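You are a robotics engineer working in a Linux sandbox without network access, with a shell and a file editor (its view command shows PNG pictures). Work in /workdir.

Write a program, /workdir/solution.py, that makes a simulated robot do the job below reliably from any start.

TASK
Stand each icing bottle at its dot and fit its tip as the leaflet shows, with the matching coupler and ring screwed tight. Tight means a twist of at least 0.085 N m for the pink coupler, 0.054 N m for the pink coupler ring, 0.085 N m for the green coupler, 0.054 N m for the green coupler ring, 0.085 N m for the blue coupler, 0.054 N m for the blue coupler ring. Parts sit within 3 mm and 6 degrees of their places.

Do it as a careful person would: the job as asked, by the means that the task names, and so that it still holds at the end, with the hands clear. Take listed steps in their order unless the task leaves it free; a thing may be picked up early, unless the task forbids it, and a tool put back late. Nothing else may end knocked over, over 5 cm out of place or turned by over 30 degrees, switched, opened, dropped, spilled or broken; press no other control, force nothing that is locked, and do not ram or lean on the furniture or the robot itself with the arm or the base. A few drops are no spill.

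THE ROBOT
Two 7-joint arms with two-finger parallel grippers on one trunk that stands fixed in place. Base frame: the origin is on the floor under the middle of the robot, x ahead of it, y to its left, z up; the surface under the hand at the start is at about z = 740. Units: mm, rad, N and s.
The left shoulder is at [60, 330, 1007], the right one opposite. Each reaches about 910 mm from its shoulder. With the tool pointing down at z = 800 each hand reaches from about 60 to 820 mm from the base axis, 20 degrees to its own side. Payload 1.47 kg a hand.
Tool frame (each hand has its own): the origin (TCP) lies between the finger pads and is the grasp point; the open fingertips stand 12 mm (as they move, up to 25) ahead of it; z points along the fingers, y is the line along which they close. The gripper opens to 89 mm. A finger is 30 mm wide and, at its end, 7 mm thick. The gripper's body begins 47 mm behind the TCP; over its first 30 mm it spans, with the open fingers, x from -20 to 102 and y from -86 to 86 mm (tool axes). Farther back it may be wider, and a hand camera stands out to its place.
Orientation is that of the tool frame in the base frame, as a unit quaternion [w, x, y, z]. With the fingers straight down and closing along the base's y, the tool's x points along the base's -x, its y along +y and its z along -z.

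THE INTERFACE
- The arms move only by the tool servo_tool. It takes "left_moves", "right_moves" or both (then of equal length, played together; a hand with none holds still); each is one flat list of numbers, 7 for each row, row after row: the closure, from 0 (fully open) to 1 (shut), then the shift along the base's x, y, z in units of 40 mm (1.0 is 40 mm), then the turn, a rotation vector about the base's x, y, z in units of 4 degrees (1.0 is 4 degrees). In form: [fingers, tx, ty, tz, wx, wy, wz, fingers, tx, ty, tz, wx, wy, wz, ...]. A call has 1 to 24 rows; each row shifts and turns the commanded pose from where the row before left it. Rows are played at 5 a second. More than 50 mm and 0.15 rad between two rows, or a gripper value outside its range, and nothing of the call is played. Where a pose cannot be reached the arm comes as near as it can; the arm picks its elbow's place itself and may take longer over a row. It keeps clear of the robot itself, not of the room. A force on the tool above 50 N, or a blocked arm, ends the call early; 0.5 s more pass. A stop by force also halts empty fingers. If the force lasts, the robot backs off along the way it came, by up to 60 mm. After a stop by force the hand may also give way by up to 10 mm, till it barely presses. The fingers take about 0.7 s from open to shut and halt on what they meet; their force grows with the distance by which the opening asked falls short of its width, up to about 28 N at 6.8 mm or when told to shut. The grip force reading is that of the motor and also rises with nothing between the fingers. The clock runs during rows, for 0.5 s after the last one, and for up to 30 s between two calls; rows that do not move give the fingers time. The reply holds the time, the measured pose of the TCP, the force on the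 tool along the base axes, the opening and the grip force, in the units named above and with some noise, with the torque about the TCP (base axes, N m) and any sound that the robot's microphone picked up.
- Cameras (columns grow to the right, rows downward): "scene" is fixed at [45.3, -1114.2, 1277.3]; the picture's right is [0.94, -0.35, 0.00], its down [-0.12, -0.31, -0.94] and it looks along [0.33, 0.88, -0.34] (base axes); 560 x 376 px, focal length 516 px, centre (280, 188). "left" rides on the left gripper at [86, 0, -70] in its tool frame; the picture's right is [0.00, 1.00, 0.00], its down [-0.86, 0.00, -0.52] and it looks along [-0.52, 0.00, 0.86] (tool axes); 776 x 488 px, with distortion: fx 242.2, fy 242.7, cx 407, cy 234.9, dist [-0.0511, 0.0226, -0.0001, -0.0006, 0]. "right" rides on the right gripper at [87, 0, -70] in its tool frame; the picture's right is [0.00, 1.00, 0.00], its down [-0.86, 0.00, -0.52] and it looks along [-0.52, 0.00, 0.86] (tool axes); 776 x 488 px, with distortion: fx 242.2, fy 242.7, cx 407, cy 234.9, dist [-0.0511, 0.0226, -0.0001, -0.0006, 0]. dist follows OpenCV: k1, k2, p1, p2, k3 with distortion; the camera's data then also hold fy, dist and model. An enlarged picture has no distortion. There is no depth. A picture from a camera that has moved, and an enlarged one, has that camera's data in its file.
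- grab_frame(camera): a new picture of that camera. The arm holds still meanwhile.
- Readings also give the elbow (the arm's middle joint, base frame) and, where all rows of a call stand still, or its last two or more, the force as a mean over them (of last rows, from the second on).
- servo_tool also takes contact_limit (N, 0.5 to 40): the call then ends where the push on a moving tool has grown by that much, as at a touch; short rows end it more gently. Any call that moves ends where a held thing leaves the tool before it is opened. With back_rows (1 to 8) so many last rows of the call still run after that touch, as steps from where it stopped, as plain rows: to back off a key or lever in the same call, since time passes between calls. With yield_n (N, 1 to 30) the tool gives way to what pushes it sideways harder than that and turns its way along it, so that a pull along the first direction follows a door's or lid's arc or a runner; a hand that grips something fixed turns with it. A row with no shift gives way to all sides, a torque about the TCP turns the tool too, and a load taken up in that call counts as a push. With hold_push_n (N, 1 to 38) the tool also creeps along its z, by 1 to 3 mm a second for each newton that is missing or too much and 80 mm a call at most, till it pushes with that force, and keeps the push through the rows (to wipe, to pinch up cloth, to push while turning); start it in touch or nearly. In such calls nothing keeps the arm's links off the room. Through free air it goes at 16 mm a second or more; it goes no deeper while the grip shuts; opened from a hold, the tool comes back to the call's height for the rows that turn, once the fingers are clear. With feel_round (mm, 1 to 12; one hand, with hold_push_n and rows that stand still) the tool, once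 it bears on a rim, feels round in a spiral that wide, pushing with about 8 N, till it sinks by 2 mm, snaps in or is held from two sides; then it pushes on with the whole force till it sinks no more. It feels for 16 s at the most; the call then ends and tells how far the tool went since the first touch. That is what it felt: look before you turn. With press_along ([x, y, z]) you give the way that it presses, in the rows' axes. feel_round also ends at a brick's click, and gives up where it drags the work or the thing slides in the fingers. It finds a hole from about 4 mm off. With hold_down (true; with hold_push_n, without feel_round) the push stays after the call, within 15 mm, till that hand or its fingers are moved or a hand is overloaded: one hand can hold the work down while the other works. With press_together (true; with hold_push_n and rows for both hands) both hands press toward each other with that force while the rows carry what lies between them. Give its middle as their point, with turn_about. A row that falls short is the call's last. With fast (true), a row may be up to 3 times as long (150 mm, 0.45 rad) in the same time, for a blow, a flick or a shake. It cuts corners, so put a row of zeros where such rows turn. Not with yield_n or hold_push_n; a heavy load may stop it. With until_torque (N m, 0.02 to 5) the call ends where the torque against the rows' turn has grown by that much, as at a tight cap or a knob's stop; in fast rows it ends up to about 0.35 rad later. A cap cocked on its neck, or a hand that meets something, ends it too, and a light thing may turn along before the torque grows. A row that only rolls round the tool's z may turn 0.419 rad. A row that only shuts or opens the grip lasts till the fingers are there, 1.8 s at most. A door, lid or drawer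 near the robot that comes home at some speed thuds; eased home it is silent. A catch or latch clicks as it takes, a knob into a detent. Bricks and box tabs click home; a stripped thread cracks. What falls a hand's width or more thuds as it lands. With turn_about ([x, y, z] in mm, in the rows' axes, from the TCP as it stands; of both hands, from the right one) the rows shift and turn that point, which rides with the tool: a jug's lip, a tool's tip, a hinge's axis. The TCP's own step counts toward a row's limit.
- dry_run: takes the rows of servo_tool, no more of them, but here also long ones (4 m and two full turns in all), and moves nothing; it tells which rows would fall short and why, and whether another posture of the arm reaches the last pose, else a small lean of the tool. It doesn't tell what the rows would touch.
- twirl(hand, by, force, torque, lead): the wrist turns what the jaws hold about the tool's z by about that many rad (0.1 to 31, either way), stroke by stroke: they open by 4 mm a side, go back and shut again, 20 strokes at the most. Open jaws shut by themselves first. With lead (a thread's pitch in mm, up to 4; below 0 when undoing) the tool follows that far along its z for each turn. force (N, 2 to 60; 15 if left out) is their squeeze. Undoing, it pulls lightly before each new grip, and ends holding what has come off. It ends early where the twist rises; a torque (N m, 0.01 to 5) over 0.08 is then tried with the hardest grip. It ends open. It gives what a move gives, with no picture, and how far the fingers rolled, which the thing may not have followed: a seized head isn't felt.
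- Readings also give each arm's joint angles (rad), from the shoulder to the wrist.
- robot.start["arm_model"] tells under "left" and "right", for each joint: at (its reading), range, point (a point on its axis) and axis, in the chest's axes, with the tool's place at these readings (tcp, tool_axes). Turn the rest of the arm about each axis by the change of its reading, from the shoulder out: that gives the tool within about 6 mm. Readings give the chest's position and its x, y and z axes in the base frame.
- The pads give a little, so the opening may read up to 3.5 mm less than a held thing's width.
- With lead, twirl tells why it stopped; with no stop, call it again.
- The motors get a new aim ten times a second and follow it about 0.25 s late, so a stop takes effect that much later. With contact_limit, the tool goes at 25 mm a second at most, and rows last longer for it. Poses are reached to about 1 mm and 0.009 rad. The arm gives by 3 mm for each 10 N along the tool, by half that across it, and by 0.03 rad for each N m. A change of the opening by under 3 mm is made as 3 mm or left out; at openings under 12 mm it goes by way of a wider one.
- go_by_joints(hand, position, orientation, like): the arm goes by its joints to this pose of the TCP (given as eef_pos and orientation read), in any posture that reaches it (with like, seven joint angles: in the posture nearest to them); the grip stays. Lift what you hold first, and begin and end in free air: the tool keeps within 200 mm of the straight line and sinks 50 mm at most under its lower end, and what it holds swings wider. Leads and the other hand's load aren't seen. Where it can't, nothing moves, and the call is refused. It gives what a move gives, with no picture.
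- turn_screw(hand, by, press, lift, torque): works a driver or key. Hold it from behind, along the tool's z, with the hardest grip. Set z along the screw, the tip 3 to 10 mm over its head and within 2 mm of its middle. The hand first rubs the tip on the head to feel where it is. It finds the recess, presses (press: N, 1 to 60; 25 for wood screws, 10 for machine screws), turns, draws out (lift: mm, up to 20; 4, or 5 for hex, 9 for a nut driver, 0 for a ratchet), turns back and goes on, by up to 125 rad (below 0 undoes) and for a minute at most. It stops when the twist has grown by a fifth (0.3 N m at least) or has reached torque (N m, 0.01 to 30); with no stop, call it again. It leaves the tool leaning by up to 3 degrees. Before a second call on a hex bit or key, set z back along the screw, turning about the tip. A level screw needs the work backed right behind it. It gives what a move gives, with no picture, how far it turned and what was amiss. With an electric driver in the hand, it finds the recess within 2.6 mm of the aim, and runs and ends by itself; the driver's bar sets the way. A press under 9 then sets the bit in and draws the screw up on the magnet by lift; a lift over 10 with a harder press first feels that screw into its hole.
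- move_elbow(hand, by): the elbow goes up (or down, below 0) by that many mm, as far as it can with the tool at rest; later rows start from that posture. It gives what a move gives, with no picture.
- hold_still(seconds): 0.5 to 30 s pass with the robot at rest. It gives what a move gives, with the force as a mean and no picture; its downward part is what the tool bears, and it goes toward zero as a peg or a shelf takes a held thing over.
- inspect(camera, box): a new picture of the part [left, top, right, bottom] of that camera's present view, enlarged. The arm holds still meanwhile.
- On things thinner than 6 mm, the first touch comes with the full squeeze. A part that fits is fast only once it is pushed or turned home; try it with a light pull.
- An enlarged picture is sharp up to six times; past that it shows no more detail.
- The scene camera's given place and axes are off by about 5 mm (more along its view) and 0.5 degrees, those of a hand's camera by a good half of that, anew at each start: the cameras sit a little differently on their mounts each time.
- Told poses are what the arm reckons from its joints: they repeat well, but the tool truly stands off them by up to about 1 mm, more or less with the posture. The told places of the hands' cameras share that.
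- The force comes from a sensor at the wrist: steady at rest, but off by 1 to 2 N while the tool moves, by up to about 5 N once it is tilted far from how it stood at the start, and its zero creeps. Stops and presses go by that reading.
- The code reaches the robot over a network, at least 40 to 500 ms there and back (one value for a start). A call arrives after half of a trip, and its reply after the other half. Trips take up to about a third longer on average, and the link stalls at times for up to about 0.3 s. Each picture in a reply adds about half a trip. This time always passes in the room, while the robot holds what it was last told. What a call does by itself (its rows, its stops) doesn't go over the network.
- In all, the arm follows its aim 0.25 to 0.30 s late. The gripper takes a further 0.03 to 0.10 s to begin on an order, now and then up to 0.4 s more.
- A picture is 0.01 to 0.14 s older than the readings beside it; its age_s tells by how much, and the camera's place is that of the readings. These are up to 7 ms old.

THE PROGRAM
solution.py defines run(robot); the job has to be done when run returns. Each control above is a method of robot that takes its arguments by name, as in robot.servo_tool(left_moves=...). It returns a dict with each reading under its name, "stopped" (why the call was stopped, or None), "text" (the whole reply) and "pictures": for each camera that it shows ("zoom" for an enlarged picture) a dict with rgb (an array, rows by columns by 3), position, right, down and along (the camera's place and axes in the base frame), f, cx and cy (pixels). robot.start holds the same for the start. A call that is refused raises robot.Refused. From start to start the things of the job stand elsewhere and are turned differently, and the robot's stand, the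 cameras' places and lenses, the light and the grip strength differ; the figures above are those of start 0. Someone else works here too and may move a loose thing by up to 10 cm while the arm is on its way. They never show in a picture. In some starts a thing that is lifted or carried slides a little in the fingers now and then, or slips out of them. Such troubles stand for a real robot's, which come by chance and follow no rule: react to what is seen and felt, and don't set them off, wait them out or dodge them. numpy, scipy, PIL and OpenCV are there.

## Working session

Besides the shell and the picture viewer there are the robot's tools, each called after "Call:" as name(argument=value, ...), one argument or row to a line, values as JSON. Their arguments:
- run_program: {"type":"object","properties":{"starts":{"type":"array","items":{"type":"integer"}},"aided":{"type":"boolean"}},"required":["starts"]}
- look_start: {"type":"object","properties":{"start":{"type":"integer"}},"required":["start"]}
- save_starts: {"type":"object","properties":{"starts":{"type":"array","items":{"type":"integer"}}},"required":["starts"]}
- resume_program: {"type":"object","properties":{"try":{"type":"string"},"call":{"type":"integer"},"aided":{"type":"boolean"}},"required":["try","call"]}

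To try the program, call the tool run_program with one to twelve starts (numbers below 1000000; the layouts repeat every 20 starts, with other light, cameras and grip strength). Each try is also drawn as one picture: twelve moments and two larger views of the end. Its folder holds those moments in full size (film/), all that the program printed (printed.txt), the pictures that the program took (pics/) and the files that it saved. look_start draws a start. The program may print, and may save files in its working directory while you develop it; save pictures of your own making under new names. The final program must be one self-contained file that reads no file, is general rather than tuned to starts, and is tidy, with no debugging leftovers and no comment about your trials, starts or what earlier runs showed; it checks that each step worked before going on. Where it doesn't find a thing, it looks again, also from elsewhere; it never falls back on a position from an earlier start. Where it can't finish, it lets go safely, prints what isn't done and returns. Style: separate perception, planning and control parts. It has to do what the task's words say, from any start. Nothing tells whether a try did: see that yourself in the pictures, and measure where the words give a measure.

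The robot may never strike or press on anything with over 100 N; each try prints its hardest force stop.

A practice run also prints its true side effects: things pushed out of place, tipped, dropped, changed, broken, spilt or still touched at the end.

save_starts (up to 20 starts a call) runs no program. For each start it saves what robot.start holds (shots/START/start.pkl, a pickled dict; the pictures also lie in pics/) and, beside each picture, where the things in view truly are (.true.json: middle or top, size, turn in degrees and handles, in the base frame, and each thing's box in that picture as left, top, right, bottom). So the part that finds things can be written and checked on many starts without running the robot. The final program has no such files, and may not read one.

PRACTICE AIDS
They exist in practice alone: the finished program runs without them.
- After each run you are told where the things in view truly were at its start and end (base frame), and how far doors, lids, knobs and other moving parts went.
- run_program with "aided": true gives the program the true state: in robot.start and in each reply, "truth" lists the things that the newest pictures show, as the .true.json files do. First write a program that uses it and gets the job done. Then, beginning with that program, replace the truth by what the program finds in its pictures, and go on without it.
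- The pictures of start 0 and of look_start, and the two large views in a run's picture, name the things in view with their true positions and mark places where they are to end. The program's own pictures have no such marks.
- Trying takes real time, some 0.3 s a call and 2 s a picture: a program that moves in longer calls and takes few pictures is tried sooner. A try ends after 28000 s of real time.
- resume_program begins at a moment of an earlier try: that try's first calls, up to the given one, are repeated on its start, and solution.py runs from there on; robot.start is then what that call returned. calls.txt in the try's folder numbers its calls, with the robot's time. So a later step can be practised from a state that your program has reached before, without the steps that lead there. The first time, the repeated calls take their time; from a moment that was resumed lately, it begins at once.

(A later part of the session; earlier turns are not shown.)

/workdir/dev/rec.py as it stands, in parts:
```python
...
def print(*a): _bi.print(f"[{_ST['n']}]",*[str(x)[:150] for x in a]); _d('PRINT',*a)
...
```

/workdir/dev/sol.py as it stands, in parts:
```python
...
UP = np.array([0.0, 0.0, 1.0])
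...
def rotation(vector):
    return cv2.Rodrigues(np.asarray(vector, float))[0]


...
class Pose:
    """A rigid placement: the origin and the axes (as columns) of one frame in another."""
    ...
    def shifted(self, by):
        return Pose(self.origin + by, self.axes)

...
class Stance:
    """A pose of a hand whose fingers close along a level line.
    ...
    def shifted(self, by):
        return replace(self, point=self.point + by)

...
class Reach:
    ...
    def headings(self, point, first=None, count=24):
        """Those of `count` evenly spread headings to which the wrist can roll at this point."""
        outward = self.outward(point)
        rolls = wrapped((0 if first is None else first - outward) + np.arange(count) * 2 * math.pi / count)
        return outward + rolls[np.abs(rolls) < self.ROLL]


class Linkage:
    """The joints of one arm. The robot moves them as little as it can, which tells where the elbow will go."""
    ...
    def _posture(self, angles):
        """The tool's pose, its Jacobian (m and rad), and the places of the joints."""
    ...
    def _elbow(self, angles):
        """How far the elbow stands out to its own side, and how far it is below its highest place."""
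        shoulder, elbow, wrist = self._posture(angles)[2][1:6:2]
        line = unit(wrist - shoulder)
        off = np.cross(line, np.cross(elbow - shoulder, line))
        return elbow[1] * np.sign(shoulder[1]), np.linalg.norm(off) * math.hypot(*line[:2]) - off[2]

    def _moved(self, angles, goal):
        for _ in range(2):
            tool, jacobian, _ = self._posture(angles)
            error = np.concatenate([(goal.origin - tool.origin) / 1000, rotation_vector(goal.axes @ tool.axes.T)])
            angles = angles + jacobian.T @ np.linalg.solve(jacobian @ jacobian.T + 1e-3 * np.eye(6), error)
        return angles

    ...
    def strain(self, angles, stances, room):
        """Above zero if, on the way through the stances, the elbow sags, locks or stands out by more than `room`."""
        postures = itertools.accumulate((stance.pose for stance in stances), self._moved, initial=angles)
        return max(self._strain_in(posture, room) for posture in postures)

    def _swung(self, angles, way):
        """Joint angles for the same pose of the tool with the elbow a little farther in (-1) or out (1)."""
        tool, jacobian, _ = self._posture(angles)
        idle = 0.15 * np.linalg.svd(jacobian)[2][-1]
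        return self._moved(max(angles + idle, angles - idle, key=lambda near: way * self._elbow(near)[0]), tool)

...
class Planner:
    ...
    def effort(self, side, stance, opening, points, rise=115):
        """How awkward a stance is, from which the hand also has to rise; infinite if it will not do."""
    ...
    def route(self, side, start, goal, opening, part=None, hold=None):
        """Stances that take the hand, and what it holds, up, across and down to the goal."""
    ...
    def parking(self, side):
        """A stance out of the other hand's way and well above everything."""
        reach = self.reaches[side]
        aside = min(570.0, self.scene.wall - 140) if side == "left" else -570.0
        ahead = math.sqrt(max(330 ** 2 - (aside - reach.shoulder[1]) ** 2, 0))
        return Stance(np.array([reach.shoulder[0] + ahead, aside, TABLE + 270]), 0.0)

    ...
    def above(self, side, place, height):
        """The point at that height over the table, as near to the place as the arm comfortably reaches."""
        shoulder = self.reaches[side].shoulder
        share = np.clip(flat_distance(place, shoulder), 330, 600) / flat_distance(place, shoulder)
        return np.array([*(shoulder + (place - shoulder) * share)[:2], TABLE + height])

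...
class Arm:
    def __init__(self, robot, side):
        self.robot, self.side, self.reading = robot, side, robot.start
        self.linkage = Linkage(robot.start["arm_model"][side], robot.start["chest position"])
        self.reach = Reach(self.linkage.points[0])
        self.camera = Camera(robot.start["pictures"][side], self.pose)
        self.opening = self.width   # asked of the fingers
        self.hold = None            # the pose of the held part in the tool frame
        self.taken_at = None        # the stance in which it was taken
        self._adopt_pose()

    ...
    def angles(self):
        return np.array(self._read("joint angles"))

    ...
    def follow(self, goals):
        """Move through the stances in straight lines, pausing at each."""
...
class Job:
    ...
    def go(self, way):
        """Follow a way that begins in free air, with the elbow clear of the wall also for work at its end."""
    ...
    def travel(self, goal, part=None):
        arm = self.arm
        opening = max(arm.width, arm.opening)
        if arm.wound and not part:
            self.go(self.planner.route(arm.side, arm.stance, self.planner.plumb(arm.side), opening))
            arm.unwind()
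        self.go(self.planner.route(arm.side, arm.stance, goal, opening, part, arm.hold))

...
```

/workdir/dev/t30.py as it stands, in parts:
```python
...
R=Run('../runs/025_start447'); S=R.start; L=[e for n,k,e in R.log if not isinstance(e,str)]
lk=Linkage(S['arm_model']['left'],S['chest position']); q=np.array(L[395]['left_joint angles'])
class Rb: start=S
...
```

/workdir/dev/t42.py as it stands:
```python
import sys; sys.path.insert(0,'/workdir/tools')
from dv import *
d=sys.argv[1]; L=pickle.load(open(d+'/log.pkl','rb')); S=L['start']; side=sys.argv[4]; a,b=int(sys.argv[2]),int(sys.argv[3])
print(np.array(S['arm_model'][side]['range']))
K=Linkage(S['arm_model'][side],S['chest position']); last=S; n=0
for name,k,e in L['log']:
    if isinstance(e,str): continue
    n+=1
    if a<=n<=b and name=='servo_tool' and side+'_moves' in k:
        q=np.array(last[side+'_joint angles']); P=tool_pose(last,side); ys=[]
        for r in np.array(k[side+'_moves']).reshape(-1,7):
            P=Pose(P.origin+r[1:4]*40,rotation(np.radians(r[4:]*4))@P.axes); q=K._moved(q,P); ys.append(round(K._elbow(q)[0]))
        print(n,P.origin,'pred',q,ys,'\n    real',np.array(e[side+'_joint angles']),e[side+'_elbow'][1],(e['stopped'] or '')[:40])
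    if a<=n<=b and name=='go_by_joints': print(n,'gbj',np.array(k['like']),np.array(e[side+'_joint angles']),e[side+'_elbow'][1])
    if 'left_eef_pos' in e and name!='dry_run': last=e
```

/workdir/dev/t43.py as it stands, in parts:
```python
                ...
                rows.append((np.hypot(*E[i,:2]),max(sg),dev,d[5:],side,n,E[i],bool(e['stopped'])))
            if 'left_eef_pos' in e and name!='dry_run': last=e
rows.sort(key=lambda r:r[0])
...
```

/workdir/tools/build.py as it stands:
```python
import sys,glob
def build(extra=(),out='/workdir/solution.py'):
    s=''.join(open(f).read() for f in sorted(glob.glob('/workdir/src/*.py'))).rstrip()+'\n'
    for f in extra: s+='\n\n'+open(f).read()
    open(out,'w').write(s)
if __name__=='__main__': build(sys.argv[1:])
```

Call:
run_program(
  starts=[617,602,649],
  aided=true,
)

```text
start 617: the program ran to its end; ended at 507 s after 239 calls; force stops 0; side effects: none; picture: runs/044_start617/film.png
truly, at the start (base frame, mm): icing bottle stand middle [497.0, -135.0, 758.0], turned -90.0 degrees; pink icing bottle middle [690.0, 70.0, 787.0], turned -116.0 degrees; gold star tip middle [545.0, -509.0, 757.0], turned -3.0 degrees; green icing bottle middle [543.0, 148.0, 787.0], turned 10.0 degrees; copper leaf tip middle [490.0, -332.0, 757.0], turned 25.0 degrees; blue icing bottle middle [452.0, 80.0, 787.0], turned -90.0 degrees; steel round tip middle [567.0, -400.0, 757.0], turned 113.0 degrees; pink coupler middle [335.0, -68.0, 757.0], turned 95.0 degrees; pink coupler ring middle [383.0, -263.0, 746.0], turned 14.0 degrees; green coupler middle [309.0, 139.0, 757.0], turned 117.0 degrees; green coupler ring middle [417.0, -412.0, 746.0], turned -24.0 degrees; blue coupler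 middle [300.0, 242.0, 757.0], turned 155.0 degrees; blue coupler ring middle [324.0, -235.0, 746.0], turned -115.0 degrees; icing bottle leaflet middle [721.0, -206.0, 873.0], turned -83.0 degrees
truly, at the end (base frame, mm): icing bottle stand middle [497.0, -135.0, 758.0], turned -90.0 degrees; pink icing bottle middle [690.0, 70.0, 787.0], turned -116.0 degrees; gold star tip middle [545.0, -509.0, 757.0], turned -3.0 degrees; green icing bottle middle [543.0, 148.0, 787.0], turned 10.0 degrees; copper leaf tip middle [490.0, -332.0, 757.0], turned 25.0 degrees; blue icing bottle middle [452.0, 80.0, 787.0], turned -90.0 degrees; steel round tip middle [567.0, -400.0, 757.0], turned 113.0 degrees; pink coupler middle [335.0, -68.0, 757.0], turned 95.0 degrees; pink coupler ring middle [383.0, -263.0, 746.0], turned 14.0 degrees; green coupler middle [309.0, 139.0, 757.0], turned 117.0 degrees; green coupler ring middle [417.0, -412.0, 746.0], turned -24.0 degrees; blue coupler middle [300.0, 242.0, 757.0], turned 155.0 degrees; blue coupler ring middle [324.0, -235.0, 746.0], turned -115.0 degrees; letter a type middle [382.0, -835.0, 749.0], turned -5.0 degrees; letter o type middle [452.0, -825.0, 749.0], turned -70.0 degrees
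[148] steep 15 [399.1  48.8 775. ] h65 t60 stopped in row 4 (left hand): the arm was blocked (forearm on something outside); the commanded pose is now the measured one
[153] steep 15 [393.4  66.7 775. ] h82 t60 stopped in row 4 (left hand): the arm was blocked; the commanded pose is now the measured one
[239] troubles 2 of 28
[239] Not done: pink bottle, green bottle, blue bottle, pink coupler, green coupler, blue coupler, gold tip, copper tip, steel tip, pink ring, green ring, b
calls 239 time 507

start 602: the program ran to its end; ended at 610 s after 285 calls; force stops 0; side effects: pressed on wallx+ with the arm or base; picture: runs/044_start602/film.png
truly, at the start (base frame, mm): icing bottle stand middle [658.0, -124.0, 758.0], turned 86.0 degrees; pink icing bottle middle [820.0, 121.0, 787.0], turned -137.0 degrees; gold star tip middle [604.0, -521.0, 757.0], turned 136.0 degrees; green icing bottle middle [783.0, 218.0, 787.0], turned 26.0 degrees; copper leaf tip middle [705.0, -338.0, 757.0], turned -114.0 degrees; blue icing bottle middle [704.0, 97.0, 787.0], turned 33.0 degrees; steel round tip middle [646.0, -465.0, 757.0], turned -16.0 degrees; pink coupler middle [533.0, -40.0, 757.0], turned -149.0 degrees; pink coupler ring middle [516.0, -268.0, 746.0], turned 119.0 degrees; green coupler middle [452.0, 80.0, 757.0], turned 84.0 degrees; green coupler ring middle [583.0, -426.0, 746.0], turned -105.0 degrees; blue coupler middle [618.0, 104.0, 757.0], turned 159.0 degrees; blue coupler ring middle [633.0, -310.0, 746.0], turned 174.0 degrees
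truly, at the end (base frame, mm): icing bottle stand middle [658.0, -124.0, 758.0], turned 86.0 degrees; pink icing bottle middle [820.0, 121.0, 787.0], turned -137.0 degrees; gold star tip middle [604.0, -521.0, 757.0], turned 136.0 degrees; green icing bottle middle [783.0, 218.0, 787.0], turned 26.0 degrees; copper leaf tip middle [705.0, -338.0, 757.0], turned -114.0 degrees; blue icing bottle middle [704.0, 97.0, 787.0], turned 33.0 degrees; steel round tip middle [646.0, -465.0, 757.0], turned -16.0 degrees; pink coupler middle [533.0, -40.0, 757.0], turned -149.0 degrees; pink coupler ring middle [516.0, -268.0, 746.0], turned 119.0 degrees; green coupler middle [452.0, 80.0, 757.0], turned 84.0 degrees; green coupler ring middle [583.0, -426.0, 746.0], turned -105.0 degrees; blue coupler middle [618.0, 104.0, 757.0], turned 159.0 degrees; blue coupler ring middle [633.0, -310.0, 746.0], turned 174.0 degrees
[158] steep 16 [441.4 230.6 775. ] h120 t60 stopped in row 4 (left hand): the arm was blocked (forearm on something outside); the commanded pose is now the measured one
[163] steep 16 [467.  153.7 775. ] h-143 t60 stopped in row 3 (left hand): the arm was blocked (forearm on something outside); the commanded pose is now the measured one
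[169] steep 16 [394.7  95.4 775. ] h-140 t60 stopped in row 2 (left hand): the arm was blocked (forearm on something outside); the commanded pose is now the measured one
[175] steep 16 [394.8  81.2 775. ] h98 t60 stopped in row 3 (left hand): the arm was blocked (forearm on something outside); the commanded pose is now the measured one
[180] steep 16 [357.  98. 775.] h-98 t60 stopped in row 3 (left hand): the arm was blocked (forearm on something outside); the commanded pose is now the measured one
[186] steep 16 [425.4 101.3 775. ] h-167 t60 stopped in row 2 (left hand): the arm was blocked (forearm on something outside); the commanded pose is now the measured one
[192] steep 16 [433.6 -57.3 775. ] h59 t60 stopped in row 3 (left hand): the arm was blocked; the commanded pose is now the measured one
[285] troubles 7 of 28
[285] Not done: pink bottle, green bottle, blue bottle, pink coupler, green coupler, blue coupler, gold tip, copper tip, steel tip, pink ring, green ring, b
calls 285 time 610

start 649: the program ran to its end; ended at 626 s after 225 calls; force stops 0; side effects: none; picture: runs/044_start649/film.png
truly, at the start (base frame, mm): icing bottle stand middle [446.0, -134.0, 758.0], turned -120.0 degrees; pink icing bottle middle [571.0, 184.0, 787.0], turned 33.0 degrees; gold star tip middle [573.0, -455.0, 757.0], turned -131.0 degrees; green icing bottle middle [441.0, 251.0, 787.0], turned 130.0 degrees; copper leaf tip middle [534.0, -380.0, 757.0], turned 62.0 degrees; blue icing bottle middle [500.0, 60.0, 787.0], turned 134.0 degrees; steel round tip middle [503.0, -322.0, 757.0], turned -116.0 degrees; pink coupler middle [302.0, -50.0, 757.0], turned -80.0 degrees; pink coupler ring middle [342.0, -379.0, 746.0], turned -46.0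 degrees; green coupler middle [430.0, 71.0, 757.0], turned -172.0 degrees; green coupler ring middle [468.0, -466.0, 746.0], turned 16.0 degrees; blue coupler middle [341.0, 173.0, 757.0], turned 113.0 degrees; blue coupler ring middle [379.0, -318.0, 746.0], turned -81.0 degrees; icing bottle leaflet middle [787.0, -148.0, 873.0], turned -97.0 degrees
truly, at the end (base frame, mm): icing bottle stand middle [446.0, -134.0, 758.0], turned -120.0 degrees; pink icing bottle middle [571.0, 184.0, 787.0], turned 33.0 degrees; gold star tip middle [573.0, -455.0, 757.0], turned -131.0 degrees; green icing bottle middle [441.0, 251.0, 787.0], turned 130.0 degrees; copper leaf tip middle [534.0, -380.0, 757.0], turned 62.0 degrees; blue icing bottle middle [500.0, 60.0, 787.0], turned 134.0 degrees; steel round tip middle [503.0, -322.0, 757.0], turned -116.0 degrees; pink coupler middle [302.0, -50.0, 757.0], turned -80.0 degrees; pink coupler ring middle [342.0, -379.0, 746.0], turned -46.0 degrees; green coupler middle [430.0, 71.0, 757.0], turned -172.0 degrees; green coupler ring middle [468.0, -466.0, 746.0], turned 16.0 degrees; blue coupler middle [341.0, 173.0, 757.0], turned 113.0 degrees; blue coupler ring middle [379.0, -318.0, 746.0], turned -81.0 degrees; letter a type middle [382.0, -835.0, 749.0], turned -5.0 degrees; letter o type middle [452.0, -825.0, 749.0], turned -70.0 degrees
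[225] troubles 0 of 28
[225] Not done: pink bottle, green bottle, blue bottle, pink coupler, green coupler, blue coupler, gold tip, copper tip, steel tip, pink ring, green ring, b
calls 225 time 626
```

```bash
cd /workdir && python dev/t42.py runs/044_start617 128 160 left | tail -n +8 | cut -c1-200; echo; python dev/t42.py runs/044_start602 140 166 left | tail -n +8 | cut -c1-200
```

```text
128 [399.33  49.16 931.5 ] pred [ 0.26 -0.06  0.42  2.21  0.03  0.99 -1.07] [302, 299, 297, 296, 296, 297, 298, 299, 301, 301, 301] 
    real [ 0.27 -0.06  0.42  2.21  0.02  0.99 -1.07] 301.1 
130 gbj [ 0.91 -0.06 -0.21  2.21 -0.02  0.99 -1.03] [ 0.89 -0.06 -0.2   2.21 -0.02  0.99 -1.03] 308.8
131 [399.27  49.6  926.52] pred [ 0.85 -0.17 -0.2   2.4   0.1   0.73 -0.57] [314, 318, 324, 330, 335, 336, 336] 
    real [ 0.84 -0.17 -0.18  2.39  0.1   0.74 -0.58] 334.1 
132 gbj [ 0.63 -0.16  0.02  2.39  0.16  0.74 -0.62] [ 0.68 -0.16 -0.03  2.39  0.14  0.74 -0.61] 327.8
133 [399.24  49.39 921.14] pred [ 0.55 -0.27  0.16  2.62 -0.02  0.37  0.14] [333, 337, 339, 339, 337, 337, 337] 
    real [ 0.49 -0.27  0.22  2.62  0.03  0.38  0.1 ] 332.9 
134 [399.17  49.1  916.12] pred [-0.09 -0.38  0.89  2.64 -0.47  0.33  1.23] [329, 321, 310, 297, 283, 283, 283] 
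    real [-0.09 -0.38  0.89  2.63 -0.45  0.34  1.21] 282.0 
135 [399.57  49.6  910.62] pred [-0.61 -0.52  1.56  2.39 -0.44  0.77  1.84] [268, 254, 239, 223, 204, 204, 204] 
    real [-0.61 -0.53  1.56  2.39 -0.44  0.77  1.85] 203.0 
136 gbj [-1.63 -0.03  2.67  2.33 -0.97  1.09  2.22] [-1.52 -0.03  2.56  2.33 -0.97  1.08  2.22] 276.1
137 [399.14  48.78 905.  ] pred [-1.56 -0.51  2.57  1.87 -0.57  1.51  2.36] [249, 223, 197, 172, 148, 148, 148] 
    real [-1.54 -0.51  2.55  1.87 -0.56  1.5   2.36] 147.0 
138 gbj [-2.   -0.45  3.08  1.85 -0.74  1.62  2.49] [-1.84 -0.46  2.9   1.85 -0.68  1.58  2.45] 165.0
139 [399.14  48.78 905.  ] pred [-1.84 -0.46  2.9   1.85 -0.68  1.59  2.45] [165, 165, 165] 
    real [-1.84 -0.46  2.9   1.85 -0.68  1.59  2.45] 164.8 
140 gbj [-2.72 -0.61  3.97  1.8  -1.02  1.91  2.69] [-1.68 -0.48  2.71  1.86 -0.62  1.54  2.4 ] 154.9
141 [410.96  74.45 950.07] pred [-1.71  0.12  2.66  2.32 -0.87  1.11  2.03] [188, 222, 257, 291, 324, 324, 324] 
    real [-1.54  0.14  2.5   2.33 -0.9   1.12  2.05] 329.0 
142 gbj [-3.04  0.18  3.94  2.35 -0.71  0.98  1.92] [-1.94  0.12  2.89  2.33 -0.85  1.08  2.02] 319.9
143 gbj [-2.48  0.12  3.41  2.34 -0.8   1.04  1.98] [-1.81  0.12  2.77  2.33 -0.86  1.09  2.03] 322.9
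144 [414.51  83.2  965.28] pred [-1.83  0.26  2.7   2.39 -0.83  0.99  1.76] [345, 365, 365, 365] 
    real [-1.75  0.27  2.63  2.39 -0.85  1.01  1.78] 368.1 
145 gbj [-2.81  0.27  3.61  2.42 -0.58  0.84  1.58] [-2.12  0.24  2.96  2.4  -0.76  0.94  1.72] 352.1
146 [418.21  91.8  980.16] pred [-2.1   0.33  2.86  2.42 -0.64  0.87  1.37] [366, 378, 378, 378] 
    real [-1.96  0.34  2.74  2.42 -0.69  0.9   1.41] 387.0 
147 gbj [-2.98  0.38  3.68  2.45 -0.26  0.75  1.1 ] [-2.19  0.32  2.95  2.42 -0.61  0.86  1.35] 371.0
148 [421.92 100.4  995.03] pred [-2.14  0.36  2.83  2.39 -0.45  0.88  0.99] [380, 386, 386, 386] 
    real [-2.05  0.36  2.76  2.39 -0.52  0.89  1.09] 391.2 stopped in row 4 (left hand): the arm wa
149 [ 421.7   98.8 1011.4] pred [-2.04  0.39  2.77  2.35 -0.51  0.94  1.07] [397, 397, 397] 
    real [-2.02  0.37  2.74  2.38 -0.54  0.92  1.09] 392.9 stopped in row 2 (left hand): the arm wa
150 gbj [-2.94  0.38  3.58  2.4  -0.13  0.82  0.78] [-2.27  0.35  2.97  2.39 -0.43  0.88  1.02] 374.1
151 gbj [-2.98  0.39  3.62  2.4  -0.11  0.81  0.77] [-2.18  0.35  2.89  2.39 -0.47  0.89  1.04] 381.0
152 gbj [-2.9   0.38  3.54  2.4  -0.15  0.82  0.8 ] [-2.24  0.35  2.94  2.39 -0.45  0.88  1.02] 376.9
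153 [ 424.69  107.71 1010.6 ] pred [-2.18  0.35  2.81  2.31 -0.29  0.96  0.67] [383, 384, 384, 384] 
    real [-2.13  0.36  2.79  2.33 -0.35  0.95  0.76] 388.9 stopped in row 4 (left hand): the arm wa
154 [ 423.3  105.2 1027.4] pred [-2.12  0.38  2.79  2.29 -0.33  1.    0.74] [392, 392, 392] 
    real [-2.22  0.36  2.87  2.31 -0.3   0.97  0.72] 381.9 stopped in row 3 (left hand): the arm wa
155 gbj [-2.84  0.36  3.43  2.32 -0.05  0.93  0.52] [-2.29  0.35  2.93  2.31 -0.28  0.96  0.7 ] 377.0
156 gbj [-2.91  0.37  3.49  2.32 -0.02  0.93  0.49] [-2.19  0.36  2.85  2.31 -0.32  0.97  0.73] 383.9
157 gbj [-2.92  0.37  3.5   2.32 -0.01  0.93  0.49] [-2.33  0.35  2.96  2.31 -0.26  0.96  0.69] 374.1
158 [ 428.29  115.57 1028.6 ] pred [-2.28  0.29  2.86  2.19 -0.14  1.11  0.35] [373, 368, 368, 368] 
    real [-2.14  0.32  2.74  2.19 -0.18  1.1   0.38] 379.1 
159 gbj [-2.79  0.29  3.31  2.2   0.02  1.09  0.22] [-2.35  0.29  2.92  2.19 -0.12  1.1   0.33] 364.0
160 gbj [-2.88  0.3   3.4   2.19  0.05  1.1   0.19] [-2.27  0.3   2.85  2.19 -0.14  1.1   0.35] 369.1

140 [441.5  230.2  922.93] pred [ 0.02 -0.43  0.26  2.71  0.15  0.5  -0.01] [331, 330, 327, 323, 318, 318, 318] 
    real [ 0.02 -0.43  0.26  2.71  0.15  0.51 -0.02] 318.0 
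141 [441.   230.2  918.23] pred [-0.34 -0.54  0.76  2.76 -0.02  0.42  0.82] [311, 300, 288, 273, 257, 257, 257] 
    real [-0.35 -0.54  0.77  2.75 -0.02  0.42  0.84] 254.9 
142 [441.7  229.8  913.93] pred [-0.76 -0.68  1.3   2.55 -0.06  0.72  1.5 ] [239, 222, 205, 189, 173, 173, 173] 
    real [-0.76 -0.68  1.29  2.55 -0.06  0.72  1.5 ] 174.1 
143 gbj [-0.58 -0.43  1.12  2.54 -0.44  0.78  1.79] [-0.58 -0.43  1.11  2.54 -0.44  0.78  1.79] 235.1
144 [441.4  230.55 909.17] pred [-1.33 -0.52  1.86  2.16 -0.29  1.25  2.15] [229, 223, 212, 188, 164, 164, 164] 
    real [-1.31 -0.55  1.84  2.16 -0.27  1.25  2.12] 158.0 
145 gbj [-1.87 -0.23  2.48  2.13 -0.58  1.39  2.39] [-1.74 -0.26  2.33  2.13 -0.55  1.37  2.36] 229.0
146 [441.4  230.55 905.  ] pred [-1.97 -0.71  2.34  1.68 -0.16  1.78  2.42] [204, 183, 166, 153, 143, 143, 143] 
    real [-1.97 -0.71  2.34  1.68 -0.16  1.78  2.42] 142.0 
147 gbj [-2.2  -0.61  2.65  1.67 -0.29  1.82  2.56] [-2.06 -0.66  2.47  1.67 -0.22  1.79  2.48] 158.2
148 [441.4  230.55 905.  ] pred [-2.06 -0.66  2.47  1.67 -0.22  1.79  2.48] [159, 159, 159] 
    real [-2.06 -0.66  2.47  1.67 -0.21  1.8   2.48] 158.0 
149 gbj [-3.08 -0.65  3.76  1.61 -0.65  2.04  2.93] [-2.43 -0.57  2.93  1.65 -0.38  1.87  2.65] 207.0
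150 [439.63 209.81 932.  ] pred [-2.35 -0.19  3.02  2.03 -0.6   1.54  2.46] [214, 223, 234, 246, 259, 259, 259] 
    real [-1.99 -0.21  2.63  2.03 -0.54  1.5   2.41] 243.1 
151 [438.53 188.31 959.4 ] pred [-1.95  0.16  2.65  2.29 -0.73  1.25  2.11] [262, 283, 303, 322, 341, 341, 341] 
    real [-1.9   0.17  2.6   2.3  -0.75  1.25  2.12] 344.0 
152 gbj [-2.97  0.17  3.62  2.32 -0.6   1.15  2.  ] [-2.28  0.15  2.96  2.3  -0.7   1.21  2.08] 329.9
153 gbj [-2.6   0.15  3.27  2.31 -0.66  1.18  2.05] [-2.15  0.15  2.84  2.3  -0.72  1.22  2.09] 335.1
154 [437.63 181.74 967.47] pred [-2.15  0.25  2.82  2.36 -0.72  1.14  1.92] [347, 359, 359, 359] 
    real [-1.98  0.27  2.67  2.35 -0.75  1.16  1.95] 369.0 
155 gbj [-2.84  0.25  3.46  2.38 -0.56  1.04  1.81] [-2.25  0.24  2.92  2.36 -0.69  1.12  1.91] 352.9
156 [436.97 174.88 976.73] pred [-2.23  0.31  2.88  2.39 -0.66  1.05  1.7 ] [363, 372, 372, 372] 
    real [-2.13  0.33  2.78  2.39 -0.7   1.07  1.73] 381.1 
157 gbj [-2.97  0.34  3.54  2.42 -0.43  0.93  1.52] [-2.33  0.31  2.96  2.4  -0.64  1.03  1.68] 366.1
158 [436.3  168.03 986.  ] pred [-2.3   0.36  2.9   2.41 -0.57  0.98  1.45] [373, 379, 379, 379] 
    real [-2.24  0.36  2.85  2.41 -0.6   0.99  1.47] 382.2 stopped in row 4 (left hand): the arm wa
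159 [ 436.7  168.  1002.7] pred [-2.24  0.38  2.86  2.38 -0.59  1.04  1.45] [388, 388, 388] 
    real [-2.22  0.37  2.84  2.39 -0.6   1.02  1.46] 387.0 stopped in row 3 (left hand): the arm wa
160 gbj [-3.14  0.43  3.67  2.42 -0.21  0.89  1.16] [-2.35  0.36  2.96  2.39 -0.56  1.    1.43] 376.1
161 gbj [-3.07  0.41  3.61  2.41 -0.25  0.9   1.19] [-2.25  0.37  2.87  2.39 -0.59  1.02  1.46] 385.0
162 gbj [-2.97  0.39  3.52  2.41 -0.3   0.91  1.23] [-2.36  0.36  2.97  2.39 -0.55  0.99  1.43] 375.1
163 [ 436.58  160.06 1003.  ] pred [-2.32  0.39  2.9   2.38 -0.47  0.97  1.19] [381, 385, 385, 385] 
    real [-2.39  0.37  2.98  2.39 -0.49  0.97  1.29] 376.2 stopped in row 3 (left hand): the arm wa
164 [ 437.7  164.  1018.8] pred [-2.39  0.39  2.98  2.35 -0.48  1.02  1.26] [380, 380, 380] 
    real [-2.32  0.39  2.92  2.35 -0.5   1.04  1.29] 385.0 
166 gbj [-3.04  0.43  3.56  2.37 -0.19  0.94  1.04] [-2.4   0.39  2.99  2.35 -0.48  1.02  1.26] 378.0
```

```bash
cd /workdir && cat tools/dv.py | head -40; cat src/10_geometry.py | sed -n 60,106p; python - <<'E'
import pickle,numpy as np
S=pickle.load(open('/workdir/runs/044_start602/log.pkl','rb'))['start']
print(np.array(S['arm_model']['left']['range']))
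E
```

```text
import sys,pickle,glob,time,re
sys.path[:0]=['/workdir/tools','/workdir/dev']
from build import build
build(out='/workdir/dev/sol.py')
from sol import *
from mont import mont
np.set_printoptions(suppress=True,precision=2,linewidth=170)
def tool_pose(r,side):
    w,x,y,z=r[side+'_orientation']; return Pose(r[side+'_eef_pos'],Rotation.from_quat([x,y,z,w]).as_matrix())
def overlay(view,things,boxes=False,gain=1.3,others=()):
    im=np.ascontiguousarray(np.clip(view.rgb*gain,0,255).astype('u1'))
    for body,pose in things:
        p,n,l=edge_probes(view,body,pose,others)
        for q,nn,ll in zip(view.project(p),n,l):
            t=np.array([nn[1],-nn[0]])*ll*.25
            cv2.line(im,tuple(((q-t)*16).astype(int)),tuple(((q+t)*16).astype(int)),(255,255,0),1,cv2.LINE_AA,4)
    if boxes:
        c=view.clear(); im[cv2.morphologyEx(c,cv2.MORPH_GRADIENT,np.ones((2,2)))>0]=(0,255,255)
    return im
TN={'gold':'gold star tip','copper':'copper leaf tip','steel':'steel round tip'}
def tname(kind,colour):
    return {'bottle':f'{colour} icing bottle','coupler':f'{colour} coupler','ring':f'{colour} coupler ring','tip':TN[LEAFLET_TIPS[colour]]}[kind]
SOL={(k,c):globals()[k+'_solid'](LEAFLET_TIPS[c] if k=='tip' else c) for k in LEAFLET_STEPS for c in COLOURS}
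def tpose(t): return Pose.upright([*t['centre'][:2],t['foot_top_z'][0]],math.radians(t['yaw']))
def survey_logs(): return sorted(glob.glob('/workdir/runs/01[1-4]_start3*/log.pkl'),key=lambda f:f.split('start')[1])
def load_survey(f,cal=True):
    S,L=pickle.load(open(f,'rb')); T={}
    for t in S['truth']: T[t['name']]=t
    for e in L:
        for t in e['reply']['truth']: T[t['name']]=t
    cams={s:Camera(S['pictures'][s],tool_pose(S,s)) for s in ('left','right')}
    V={s:[View(e['pic'],cams[s],e['reply'][s+'_eef_pos'],88.9) for e in L if e['side']==s] for s in cams}
    import os; cf=f.replace('log.pkl','cal2.pkl')
    for s in cams: level_colours(cams[s],V[s])
    if cal:
        if os.path.exists(cf):
            for s,(o,a) in pickle.load(open(cf,'rb')).items(): cams[s].correction=Pose(o,a)
        else:
            for s in cams: assert calibrate(cams[s],V[s])
            pickle.dump({s:(c.correction.origin,c.correction.axes) for s,c in cams.items()},open(cf,'wb'))

    @property
    def yaw(self):
        return bearing(self.axes[:, 0])

    @property
    def lean(self):
        return math.acos(np.clip(self.axes[2, 2], -1, 1))


@dataclass(frozen=True)
class Stance:
    """A pose of a hand whose fingers close along a level line.

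    `heading` is the direction of the camera's side of the hand. It is not wrapped, so it also
    says which way the wrist has rolled. `tilt` leans the fingers toward the heading.
    """
    point: np.ndarray
    heading: float
    tilt: float = 0.0

    @property
    def pose(self):
        axes = rotation([0, 0, self.heading]) @ rotation([0, -self.tilt, 0])
        return Pose(self.point, axes * [1, -1, -1])

    @property
    def height(self):
        return self.point[2]

    def shifted(self, by):
        return replace(self, point=self.point + by)

    def at_height(self, z):
        return replace(self, point=np.array([self.point[0], self.point[1], z]))

    def resembles(self, other):
        return (np.linalg.norm(self.point - other.point) < 15
                and abs(self.heading - other.heading) < 0.6 and abs(self.tilt - other.tilt) < 0.4)

    def steps_to(self, goal, shift, turn):
        """Evenly spaced stances up to and including the goal."""
        way, roll, lean = goal.point - self.point, goal.heading - self.heading, goal.tilt - self.tilt
        count = max(1, math.ceil(max(np.linalg.norm(way) / shift, math.hypot(roll, lean) / turn)))
        return [Stance(self.point + way * share, self.heading + roll * share, self.tilt + lean * share)
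                for share in np.arange(1, count + 1) / count]

[[-3.05433  3.05433]
 [-2.02458  2.05949]
 [-3.05433  3.05433]
 [-0.05236  3.15905]
 [-3.05433  3.05433]
 [-1.65806  3.10669]
 [-3.05433  3.05433]]
```

```bash
cd /workdir && cat > dev/fake.py <<'E'
"""Offline stress of the elbow rules on the arm model. usage: fake.py variant seed n"""
import sys; sys.path.insert(0,'/workdir/tools'); sys.path.insert(0,'/workdir/dev')
import pickle,collections,time
from sol import *
import sol
np.set_printoptions(suppress=True,precision=2,linewidth=170)
S=pickle.load(open('/workdir/runs/044_start602/log.pkl','rb'))['start']
K=Linkage(S['arm_model']['left'],S['chest position'])
class Fake:
    class Refused(Exception): pass
    def __init__(s):
        s.start=S; s.q=np.array([0.2,-0.2,0.3,2.0,0.05,1.3,0.]); s.flags=set(); s.calls=0; s.trace=[]
        s.aim=K._posture(s.q)[0]; s.start={**S,**s.reply()}
    def reply(s):
        t=K._posture(s.q)[0]; x,y,z,w=Rotation.from_matrix(t.axes).as_quat()
        return {'left_eef_pos':list(s.aim.origin),'left_orientation':[w,x,y,z],'left_joint angles':list(s.q),'left_width':40.,'stopped':None}
    def back(s,lim,step,n):
        for _ in range(n):
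            if abs(s.q[2])<=lim: break
            t,J,_=K._posture(s.q); v=np.linalg.svd(J)[2][-1]; v=v*np.sign(v[2])*-np.sign(s.q[2])
            s.q=K._moved(s.q+step*v,t)
    def servo_tool(s,left_moves):
        s.calls+=1; y0=K._elbow(s.q)[0]; ys=[]; free=9; trunk=False
        for r in np.array(left_moves).reshape(-1,7):
            s.aim=Pose(s.aim.origin+r[1:4]*40,rotation(np.radians(r[4:]*4))@s.aim.axes); s.q=K._moved(s.q,s.aim); s.back(2.7,0.06,1)
            e=K._posture(s.q)[2][3]; ys.append(e[1]); free=min(free,math.hypot(s.q[1],math.cos(s.q[2])/2))
            trunk|=(e[1]<107 and e[0]<-15) or K._elbow(s.q)[1]>95
        if max(ys)>362: s.flags.add('wall')
        elif max(ys)>352: s.flags.add('close')
        if trunk and max(ys+[y0])>290: s.flags.add('trunk')
        if free<0.12 and len(ys)>6: s.flags.add('lock')
        if s.q[1]>0 and abs(s.q[2])>2: s.flags.add('wound')
        s.trace.append(('servo',len(ys),s.aim.origin,s.q,round(max(ys)),round(min(ys))))
        return s.reply()
    def go_by_joints(s,hand,position,orientation,like):
        s.calls+=1; like=np.array(like)
        if like[0]==0: like=np.array([0.2,-0.2,0.3,2.0,0.05,1.3,0.])
        s.q=like
        for _ in range(4): s.q=K._moved(s.q,s.aim)
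        s.back(2.92,0.05,60); s.trace.append(('gbj',like,s.q,round(K._elbow(s.q)[0])))
        return s.reply()
    def move_elbow(s,hand,by): return s.reply()
class Sc:
    wall=480.; fixtures=np.array([[900.,0,700]])
    def things(s,without=None): return []
    def placed(s,without=None): return []
exec(open('/workdir/dev/variants.py').read())
globals()[sys.argv[1]]()
rng=np.random.default_rng(int(sys.argv[2])); N=int(sys.argv[3]); tot=collections.Counter(); n=0; t0=time.time(); shown=0
def fresh():
    R=Fake(); j=Job.__new__(Job); j.arm=Arm(R,'left'); j.arms={'left':j.arm}; j.scene=Sc(); j.planner=Planner(j.scene,{'left':j.arm.reach}); j.arm.opening=40
    return R,j
R,j=fresh()
while n<N:
    P=j.planner; arm=j.arm
    spot=np.array([rng.uniform(290,470),rng.uniform(-60,360),775.])
    hs=arm.reach.headings(spot); st=Stance(spot,rng.choice(hs),math.radians(rng.choice([45,60,60])))
    end=Stance(spot,st.heading,st.tilt-math.pi/2); first=rng.integers(3); h0=rng.choice(hs); h1=rng.choice(hs); back=rng.integers(3)
    if not all(P.effort('left',x,40,Sc.fixtures)<math.inf for x in (st,end)): continue
    n+=1; R,j=fresh(); arm=j.arm; P=j.planner
    try:
        j.travel([P.parking('left'),Stance(P.above('left',spot,190),h0),Stance(P.above('left',spot,190),st.heading)][first])
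        j.travel(st.shifted(UP*130)); arm.follow([st])
        if back:
            j.go(P.route('left',arm.stance,end.shifted(UP*60),40))     # with a part: no unwinding
        j.travel([P.parking('left'),Stance(P.above('left',spot,140),h1),Stance(P.above('left',spot,140),st.heading)][rng.integers(3)])
        j.travel(P.parking('left'))
    except Trouble as t: tot['trouble']+=1
    tot.update(R.flags); tot['calls']+=R.calls
    if len(sys.argv)>4 and sys.argv[4] in R.flags and shown<int(sys.argv[5]):
        shown+=1; print('case',n,st,back); [print('  ',*x) for x in R.trace]
print(sys.argv[1],dict(tot),'%.0f s'%(time.time()-t0))
E
cat > dev/variants.py <<'E'
def now(): pass
def noinner(): Linkage.INNER=0
def _eased(lim):
    def eased(self, angles, stances, room):
        options = [(self.strain(angles, stances, room), angles)]
        ends = {-1: options[0], 1: options[0]}
        for way in (-1, 1) * 15:
            if options[-1][0] < -3:
                break
            before, posture = ends[way][0], self._swung(ends[way][1], way)
            if (abs(posture[2]) < 2.9 if way < 0 else self._elbow(posture)[0] < room - 15 and abs(posture[2]) < lim):
                ends[way] = self.strain(posture, stances, room), posture
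                options.append((max(before, ends[way][0]), posture))
        return min(options, key=lambda option: option[0])[1]
    Linkage.eased=eased
def lim20(): _eased(2.0)
def lim16(): _eased(1.6)
def lim20n(): _eased(2.0); noinner()
def lim16n(): _eased(1.6); noinner()
E
python -c "
import sys; sys.path.insert(0,'tools')
from build import build
build(out='/workdir/dev/sol.py')"
export OMP_NUM_THREADS=1 OPENBLAS_NUM_THREADS=1
(timeout 280 python dev/fake.py now 1 60; timeout 280 python dev/fake.py lim20 1 60 ) & (timeout 280 python dev/fake.py noinner 1 60; timeout 280 python dev/fake.py lim16 1 60); wait
```

```text
noinner {'calls': 472, 'trunk': 2, 'close': 1, 'wound': 1} 26 s
now {'calls': 528, 'wound': 1, 'close': 1} 34 s
lim16 {'calls': 512} 32 s
lim20 {'calls': 515} 31 s
```

```bash
cd /workdir && export OMP_NUM_THREADS=1 OPENBLAS_NUM_THREADS=1
(timeout 280 python dev/fake.py now 2 400; timeout 280 python dev/fake.py lim20 2 400 ) & (timeout 280 python dev/fake.py noinner 2 400; timeout 280 python dev/fake.py lim16 2 400); wait
```

```text
noinner {'wound': 27, 'close': 23, 'calls': 3449, 'trunk': 9, 'trouble': 2} 187 s
now {'wound': 33, 'close': 29, 'calls': 4158, 'wall': 7, 'trunk': 1, 'trouble': 2} 250 s
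lim16 {'calls': 3921, 'trunk': 1, 'wound': 4, 'trouble': 2} 236 s
lim20 {'calls': 3950, 'trunk': 1, 'wound': 4, 'trouble': 2} 231 s
```

```bash
cd /workdir && export OMP_NUM_THREADS=1 OPENBLAS_NUM_THREADS=1
timeout 560 python dev/fake.py lim20 2 400 wound 2 > /tmp/a.txt & timeout 560 python dev/fake.py lim20 3 800 close 2 > /tmp/b.txt; wait; cut -c1-170 /tmp/a.txt; cut -c1-170 /tmp/b.txt
```

```text
case 67 Stance(point=array([300.16, -51.76, 775.  ]), heading=np.float64(1.3469280365755596), tilt=1.0471975511965976) 0
   servo 17 [300.16 -51.76 930.  ] [ 0.24 -0.03  0.77  2.17  0.02  0.99  2.34] 316 288
   gbj [-0.19 -0.05  1.18  2.17  0.06  0.99  2.31] [-0.19 -0.05  1.18  2.17  0.06  0.99  2.31] 283
   gbj [ 0.03 -0.04  0.98  2.17  0.04  0.99  2.33] [ 0.03 -0.04  0.98  2.17  0.04  0.99  2.33] 286
   servo 7 [300.16 -51.76 917.5 ] [ 0.41  0.48  0.91  1.75 -0.58  1.62  2.83] 283 227
   gbj [ 0.15  0.89  1.44  1.7  -0.93  1.91  3.09] [ 0.15  0.89  1.44  1.7  -0.93  1.91  3.09] 244
   servo 7 [300.16 -51.76 905.  ] [ 0.68  1.05  1.06  1.26 -1.    2.36  3.02] 218 127
   gbj [ 0.62  1.17  1.26  1.24 -1.13  2.47  3.09] [ 0.62  1.17  1.26  1.24 -1.13  2.47  3.09] 129
   servo 3 [300.16 -51.76 905.  ] [ 0.62  1.17  1.26  1.24 -1.13  2.47  3.09] 129 129
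   servo 6 [300.16 -51.76 775.  ] [ 0.64  1.36  1.15  1.26 -1.23  2.3   3.14] 127 118
   servo 4 [300.16 -51.76 820.78] [ 0.62  1.29  1.19  1.27 -1.19  2.36  3.14] 123 121
   gbj [ 0.94  0.95  0.5   1.33 -0.73  2.    2.9 ] [ 0.94  0.95  0.5   1.33 -0.73  2.    2.9 ] 101
   gbj [ 0.68  1.17  1.01  1.29 -1.05  2.24  3.08] [ 0.68  1.17  1.01  1.29 -1.05  2.24  3.08] 118
   servo 4 [300.16 -51.76 824.73] [ 0.6   1.09  1.07  1.5  -1.12  2.14  3.02] 139 128
   servo 4 [300.16 -51.76 828.68] [ 0.5   1.02  1.15  1.68 -1.19  2.04  2.94] 162 150
   gbj [ 0.59  0.89  0.97  1.7  -1.08  1.91  2.88] [ 0.59  0.89  0.97  1.7  -1.08  1.91  2.88] 157
   servo 4 [300.16 -51.76 832.62] [ 0.48  0.8   1.06  1.87 -1.14  1.78  2.8 ] 183 170
   servo 7 [300.16 -51.76 844.47] [ 0.02  0.62  1.38  2.25 -1.3   1.36  2.42] 275 201
   gbj [ 0.16  0.39  1.17  2.27 -1.15  1.15  2.35] [ 0.16  0.39  1.17  2.27 -1.15  1.15  2.35] 262
   servo 7 [300.16 -51.76 856.31] [-0.46  0.3   1.58  2.44 -1.08  0.71  1.7 ] 322 275
   gbj [-1.24  0.01  2.32  2.48 -0.72  0.49  1.47] [-1.24  0.01  2.32  2.48 -0.73  0.49  1.47] 287
   servo 7 [300.16 -51.76 868.16] [-1.19  0.05  2.22  2.45 -0.19  0.53  0.43] 301 294
   servo 7 [300.16 -51.76 880.  ] [-1.19 -0.09  2.19  2.25  0.1   0.85 -0.34] 295 262
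   gbj [-0.75 -0.35  1.7   2.23  0.45  0.92 -0.59] [-0.75 -0.35  1.7   2.23  0.45  0.92 -0.59] 219
   servo 10 [ 432.97  126.24 1040.  ] [-0.71 -0.4   1.02  2.01  0.35  1.36 -0.3 ] 239 233
   gbj [ 0.2  -0.2   0.3   2.    0.05  1.3   0.  ] [ 0.19 -0.19  0.28  2.03  0.05  1.3  -0.05] 317
   servo 9 [ 389.85  340.   1010.  ] [-0.05 -0.5   0.01  2.39  0.01  1.26 -0.04] 328 321
case 256 Stance(point=array([452.1 ,  63.34, 775.  ]), heading=np.float64(-2.9534246008002887), tilt=1.0471975511965976) 1
   servo 18 [452.1   63.34 930.  ] [ 0.16  0.06  0.45  2.09 -0.03  1.    2.12] 315 297
   servo 24 [452.1   63.34 913.33] [ 0.78 -0.06 -0.37  2.41  1.03  0.68 -1.85] 332 294
   servo 14 [452.1   63.34 905.  ] [ 0.49  0.86 -0.27  1.16  0.64  2.12 -2.7 ] 314 222
   servo 6 [452.1   63.34 775.  ] [ 0.5   1.07 -0.25  1.17  0.64  1.92 -2.81] 218 207
   servo 18 [452.1   63.34 835.  ] [ 1.52  0.16 -0.86  2.44 -0.86  0.37 -1.49] 254 202
   gbj [ 2.    0.37 -1.3   2.5  -0.3   0.24 -1.9 ] [ 2.    0.37 -1.3   2.5  -0.3   0.24 -1.9 ] 200
   servo 24 [ 389.85  340.   1010.  ] [ 2.09  0.77 -2.37  2.36  0.51  1.41 -0.53] 223 159
   servo 2 [ 389.85  340.   1010.  ] [ 2.09  0.77 -2.37  2.36  0.51  1.41 -0.53] 159 159
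   servo 9 [ 432.97  126.24 1040.  ] [ 2.18  0.63 -2.01  1.99  0.57  1.47 -0.48] 176 159
   gbj [ 0.2  -0.2   0.3   2.    0.05  1.3   0.  ] [ 0.19 -0.19  0.28  2.03  0.05  1.3  -0.05] 317
   servo 9 [ 389.85  340.   1010.  ] [-0.05 -0.5   0.01  2.39  0.01  1.26 -0.04] 328 321
lim20 {'calls': 3950, 'trunk': 1, 'wound': 4, 'trouble': 2} 235 s
case 665 Stance(point=array([410.39, -53.93, 775.  ]), heading=np.float64(1.525151991107855), tilt=1.0471975511965976) 2
   servo 18 [410.39 -53.93 930.  ] [ 0.36  0.23  0.5   1.9  -0.12  1.04  2.45] 315 267
   gbj [-0.26  0.52  1.28  1.88 -0.55  1.16  2.74] [-0.26  0.52  1.28  1.88 -0.55  1.16  2.74] 322
   servo 7 [410.39 -53.93 917.5 ] [ 0.36  0.76  0.92  1.38 -0.76  1.8   2.84] 302 211
   gbj [ 0.2   1.13  1.48  1.33 -1.18  2.12  3.03] [ 0.2   1.13  1.48  1.33 -1.18  2.12  3.03] 226
   servo 4 [410.39 -53.93 913.33] [ 0.38  1.15  1.36  1.14 -1.22  2.26  2.97] 203 180
   servo 4 [410.39 -53.93 909.17] [ 0.58  1.2   1.23  0.92 -1.29  2.39  2.86] 158 135
   gbj [ 0.57  1.25  1.33  0.91 -1.37  2.44  2.87] [ 0.57  1.25  1.33  0.91 -1.37  2.44  2.87] 135
   servo 4 [410.39 -53.93 905.  ] [ 0.81  1.33  1.16  0.6  -1.51  2.54  2.66] 114 88
   gbj [ 0.77  1.5   1.75  0.64 -2.13  2.73  2.61] [ 0.77  1.5   1.75  0.64 -2.14  2.73  2.6 ] 89
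   servo 3 [410.39 -53.93 905.  ] [ 0.77  1.5   1.75  0.64 -2.14  2.73  2.6 ] 89 89
   servo 6 [410.39 -53.93 775.  ] [ 0.76  1.7   1.74  0.65 -2.15  2.57  2.72] 96 92
   servo 4 [410.39 -53.93 820.78] [ 0.73  1.64  1.76  0.7  -2.13  2.65  2.71] 95 94
   gbj [ 1.    1.23  0.22  0.73 -0.69  2.14  2.63] [ 1.    1.23  0.22  0.73 -0.69  2.14  2.63] 77
   gbj [ 0.78  1.42  1.08  0.67 -1.41  2.41  2.77] [ 0.78  1.42  1.08  0.67 -1.41  2.41  2.77] 91
   gbj [ 0.73  1.58  1.57  0.68 -1.91  2.58  2.75] [ 0.73  1.58  1.57  0.68 -1.91  2.58  2.75] 95
   servo 4 [410.39 -53.93 822.36] [ 0.51  1.59  1.71  1.   -1.81  2.54  2.95] 141 118
   gbj [ 0.51  1.49  1.53  1.   -1.61  2.44  2.96] [ 0.51  1.49  1.53  1.   -1.61  2.44  2.96] 142
   servo 4 [410.39 -53.93 823.94] [ 0.33  1.5   1.63  1.23 -1.57  2.34  3.07] 186 164
   gbj [ 0.33  1.37  1.45  1.23 -1.4   2.22  3.05] [ 0.33  1.37  1.45  1.23 -1.4   2.22  3.05] 187
   servo 4 [410.39 -53.93 825.52] [ 0.16  1.37  1.54  1.43 -1.39  2.09  3.11] 232 210
   gbj [ 0.16  1.37  1.54  1.43 -1.39  2.09  3.11] [ 0.16  1.37  1.54  1.43 -1.39  2.09  3.11] 232
   servo 4 [410.39 -53.93 827.1 ] [-0.    1.4   1.62  1.61 -1.4   1.96  3.14] 278 255
   gbj [-0.    1.4   1.62  1.61 -1.4   1.96  3.14] [-0.    1.4   1.62  1.61 -1.4   1.96  3.14] 278
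   servo 4 [410.39 -53.93 828.68] [-0.15  1.46  1.68  1.77 -1.44  1.83  3.15] 322 300
   servo 4 [410.39 -53.93 830.26] [-0.29  1.53  1.72  1.91 -1.48  1.7   3.15] 364 344
   gbj [-0.07  2.09  2.16  1.93 -1.97  2.25  3.07] [-0.07  2.09  2.16  1.93 -1.97  2.25  3.07] 306
   servo 4 [410.39 -53.93 831.84] [-0.18  2.21  2.17  2.05 -2.    2.14  3.03] 333 320
   servo 4 [410.39 -53.93 833.42] [-0.29  2.35  2.15  2.16 -2.03  2.03  2.97] 353 344
   servo 4 [410.39 -53.93 835.  ] [-0.4   2.5   2.12  2.25 -2.07  1.92  2.88] 365 360
   gbj [-0.25  2.62  2.29  2.27 -2.18  2.03  2.82] [-0.25  2.62  2.29  2.27 -2.18  2.03  2.82] 336
   servo 4 [412.9  -33.91 857.78] [-0.22  2.47  2.37  2.16 -1.97  2.12  2.69] 340 339
   servo 4 [415.41 -13.89 880.56] [-0.19  2.33  2.43  2.06 -1.82  2.2   2.54] 341 341
   servo 4 [417.91   6.13 903.33] [-0.17  2.21  2.46  1.97 -1.7   2.29  2.37] 341 340
   servo 4 [420.42  26.15 926.11] [-0.15  2.1   2.48  1.89 -1.62  2.38  2.18] 339 339
   servo 4 [422.93  46.17 948.89] [-0.14  2.01  2.49  1.85 -1.57  2.45  1.99] 339 339
   servo 4 [425.44  66.19 971.67] [-0.15  1.93  2.51  1.82 -1.54  2.52  1.77] 342 340
   servo 4 [427.95  86.21 994.44] [-0.16  1.87  2.53  1.83 -1.52  2.57  1.55] 347 344
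   servo 4 [ 430.46  106.23 1017.22] [-0.18  1.83  2.57  1.84 -1.51  2.6   1.31] 355 351
   servo 4 [ 432.97  126.24 1040.  ] [-0.21  1.8   2.61  1.87 -1.5   2.63  1.07] 366 360
   gbj [ 0.2  -0.2   0.3   2.    0.05  1.3   0.  ] [ 0.19 -0.19  0.28  2.03  0.05  1.3  -0.05] 317
   servo 9 [ 389.85  340.   1010.  ] [-0.05 -0.5   0.01  2.39  0.01  1.26 -0.04] 328 321
lim20 {'calls': 7687, 'trouble': 4, 'wound': 3, 'trunk': 1, 'wall': 1, 'close': 1} 466 s
```

```bash
cd /workdir && python - <<'E'
import sys; sys.path.insert(0,'/workdir/tools'); from ed import sub
sub('40','''    LOCK = 0.2                 # with the shoulder nearer to gimbal lock, the elbow may swerve to either side
''','''    LOCK = 0.2                 # with the shoulder nearer to gimbal lock, the elbow may swerve to either side
    WOUND, STOP = 1.95, 2.9    # of the shoulder's swivels; near their stops the elbow cannot be tucked in
''')
sub('40','''            if way < 0 or self._elbow(posture)[0] < room - 15:
''','''            winding = abs(posture[2])
            if winding < self.STOP if way < 0 else winding < self.WOUND and self._elbow(posture)[0] < room - 15:
''')
sub('50','return max(abs(self.angles[[0, 2]])) > 1.95','return max(abs(self.angles[[0, 2]])) > Linkage.WOUND')
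E
sed -n '/def eased/,/^@data/p' src/40_planning.py
python tools/build.py dev/rec.py dev/steep.py
```

```text
    def eased(self, angles, stances, room):
        """The nearest posture for the same pose in and near which there is no strain; failing that, the best."""
        options = [(self.strain(angles, stances, room), angles)]
        ends = {-1: options[0], 1: options[0]}
        for way in (-1, 1) * 15:
            if options[-1][0] < -3:
                break
            before, posture = ends[way][0], self._swung(ends[way][1], way)
            winding = abs(posture[2])
            if winding < self.STOP if way < 0 else winding < self.WOUND and self._elbow(posture)[0] < room - 15:
                ends[way] = self.strain(posture, stances, room), posture
                options.append((max(before, ends[way][0]), posture))
        return min(options, key=lambda option: option[0])[1]


@dataclass(frozen=True)
```

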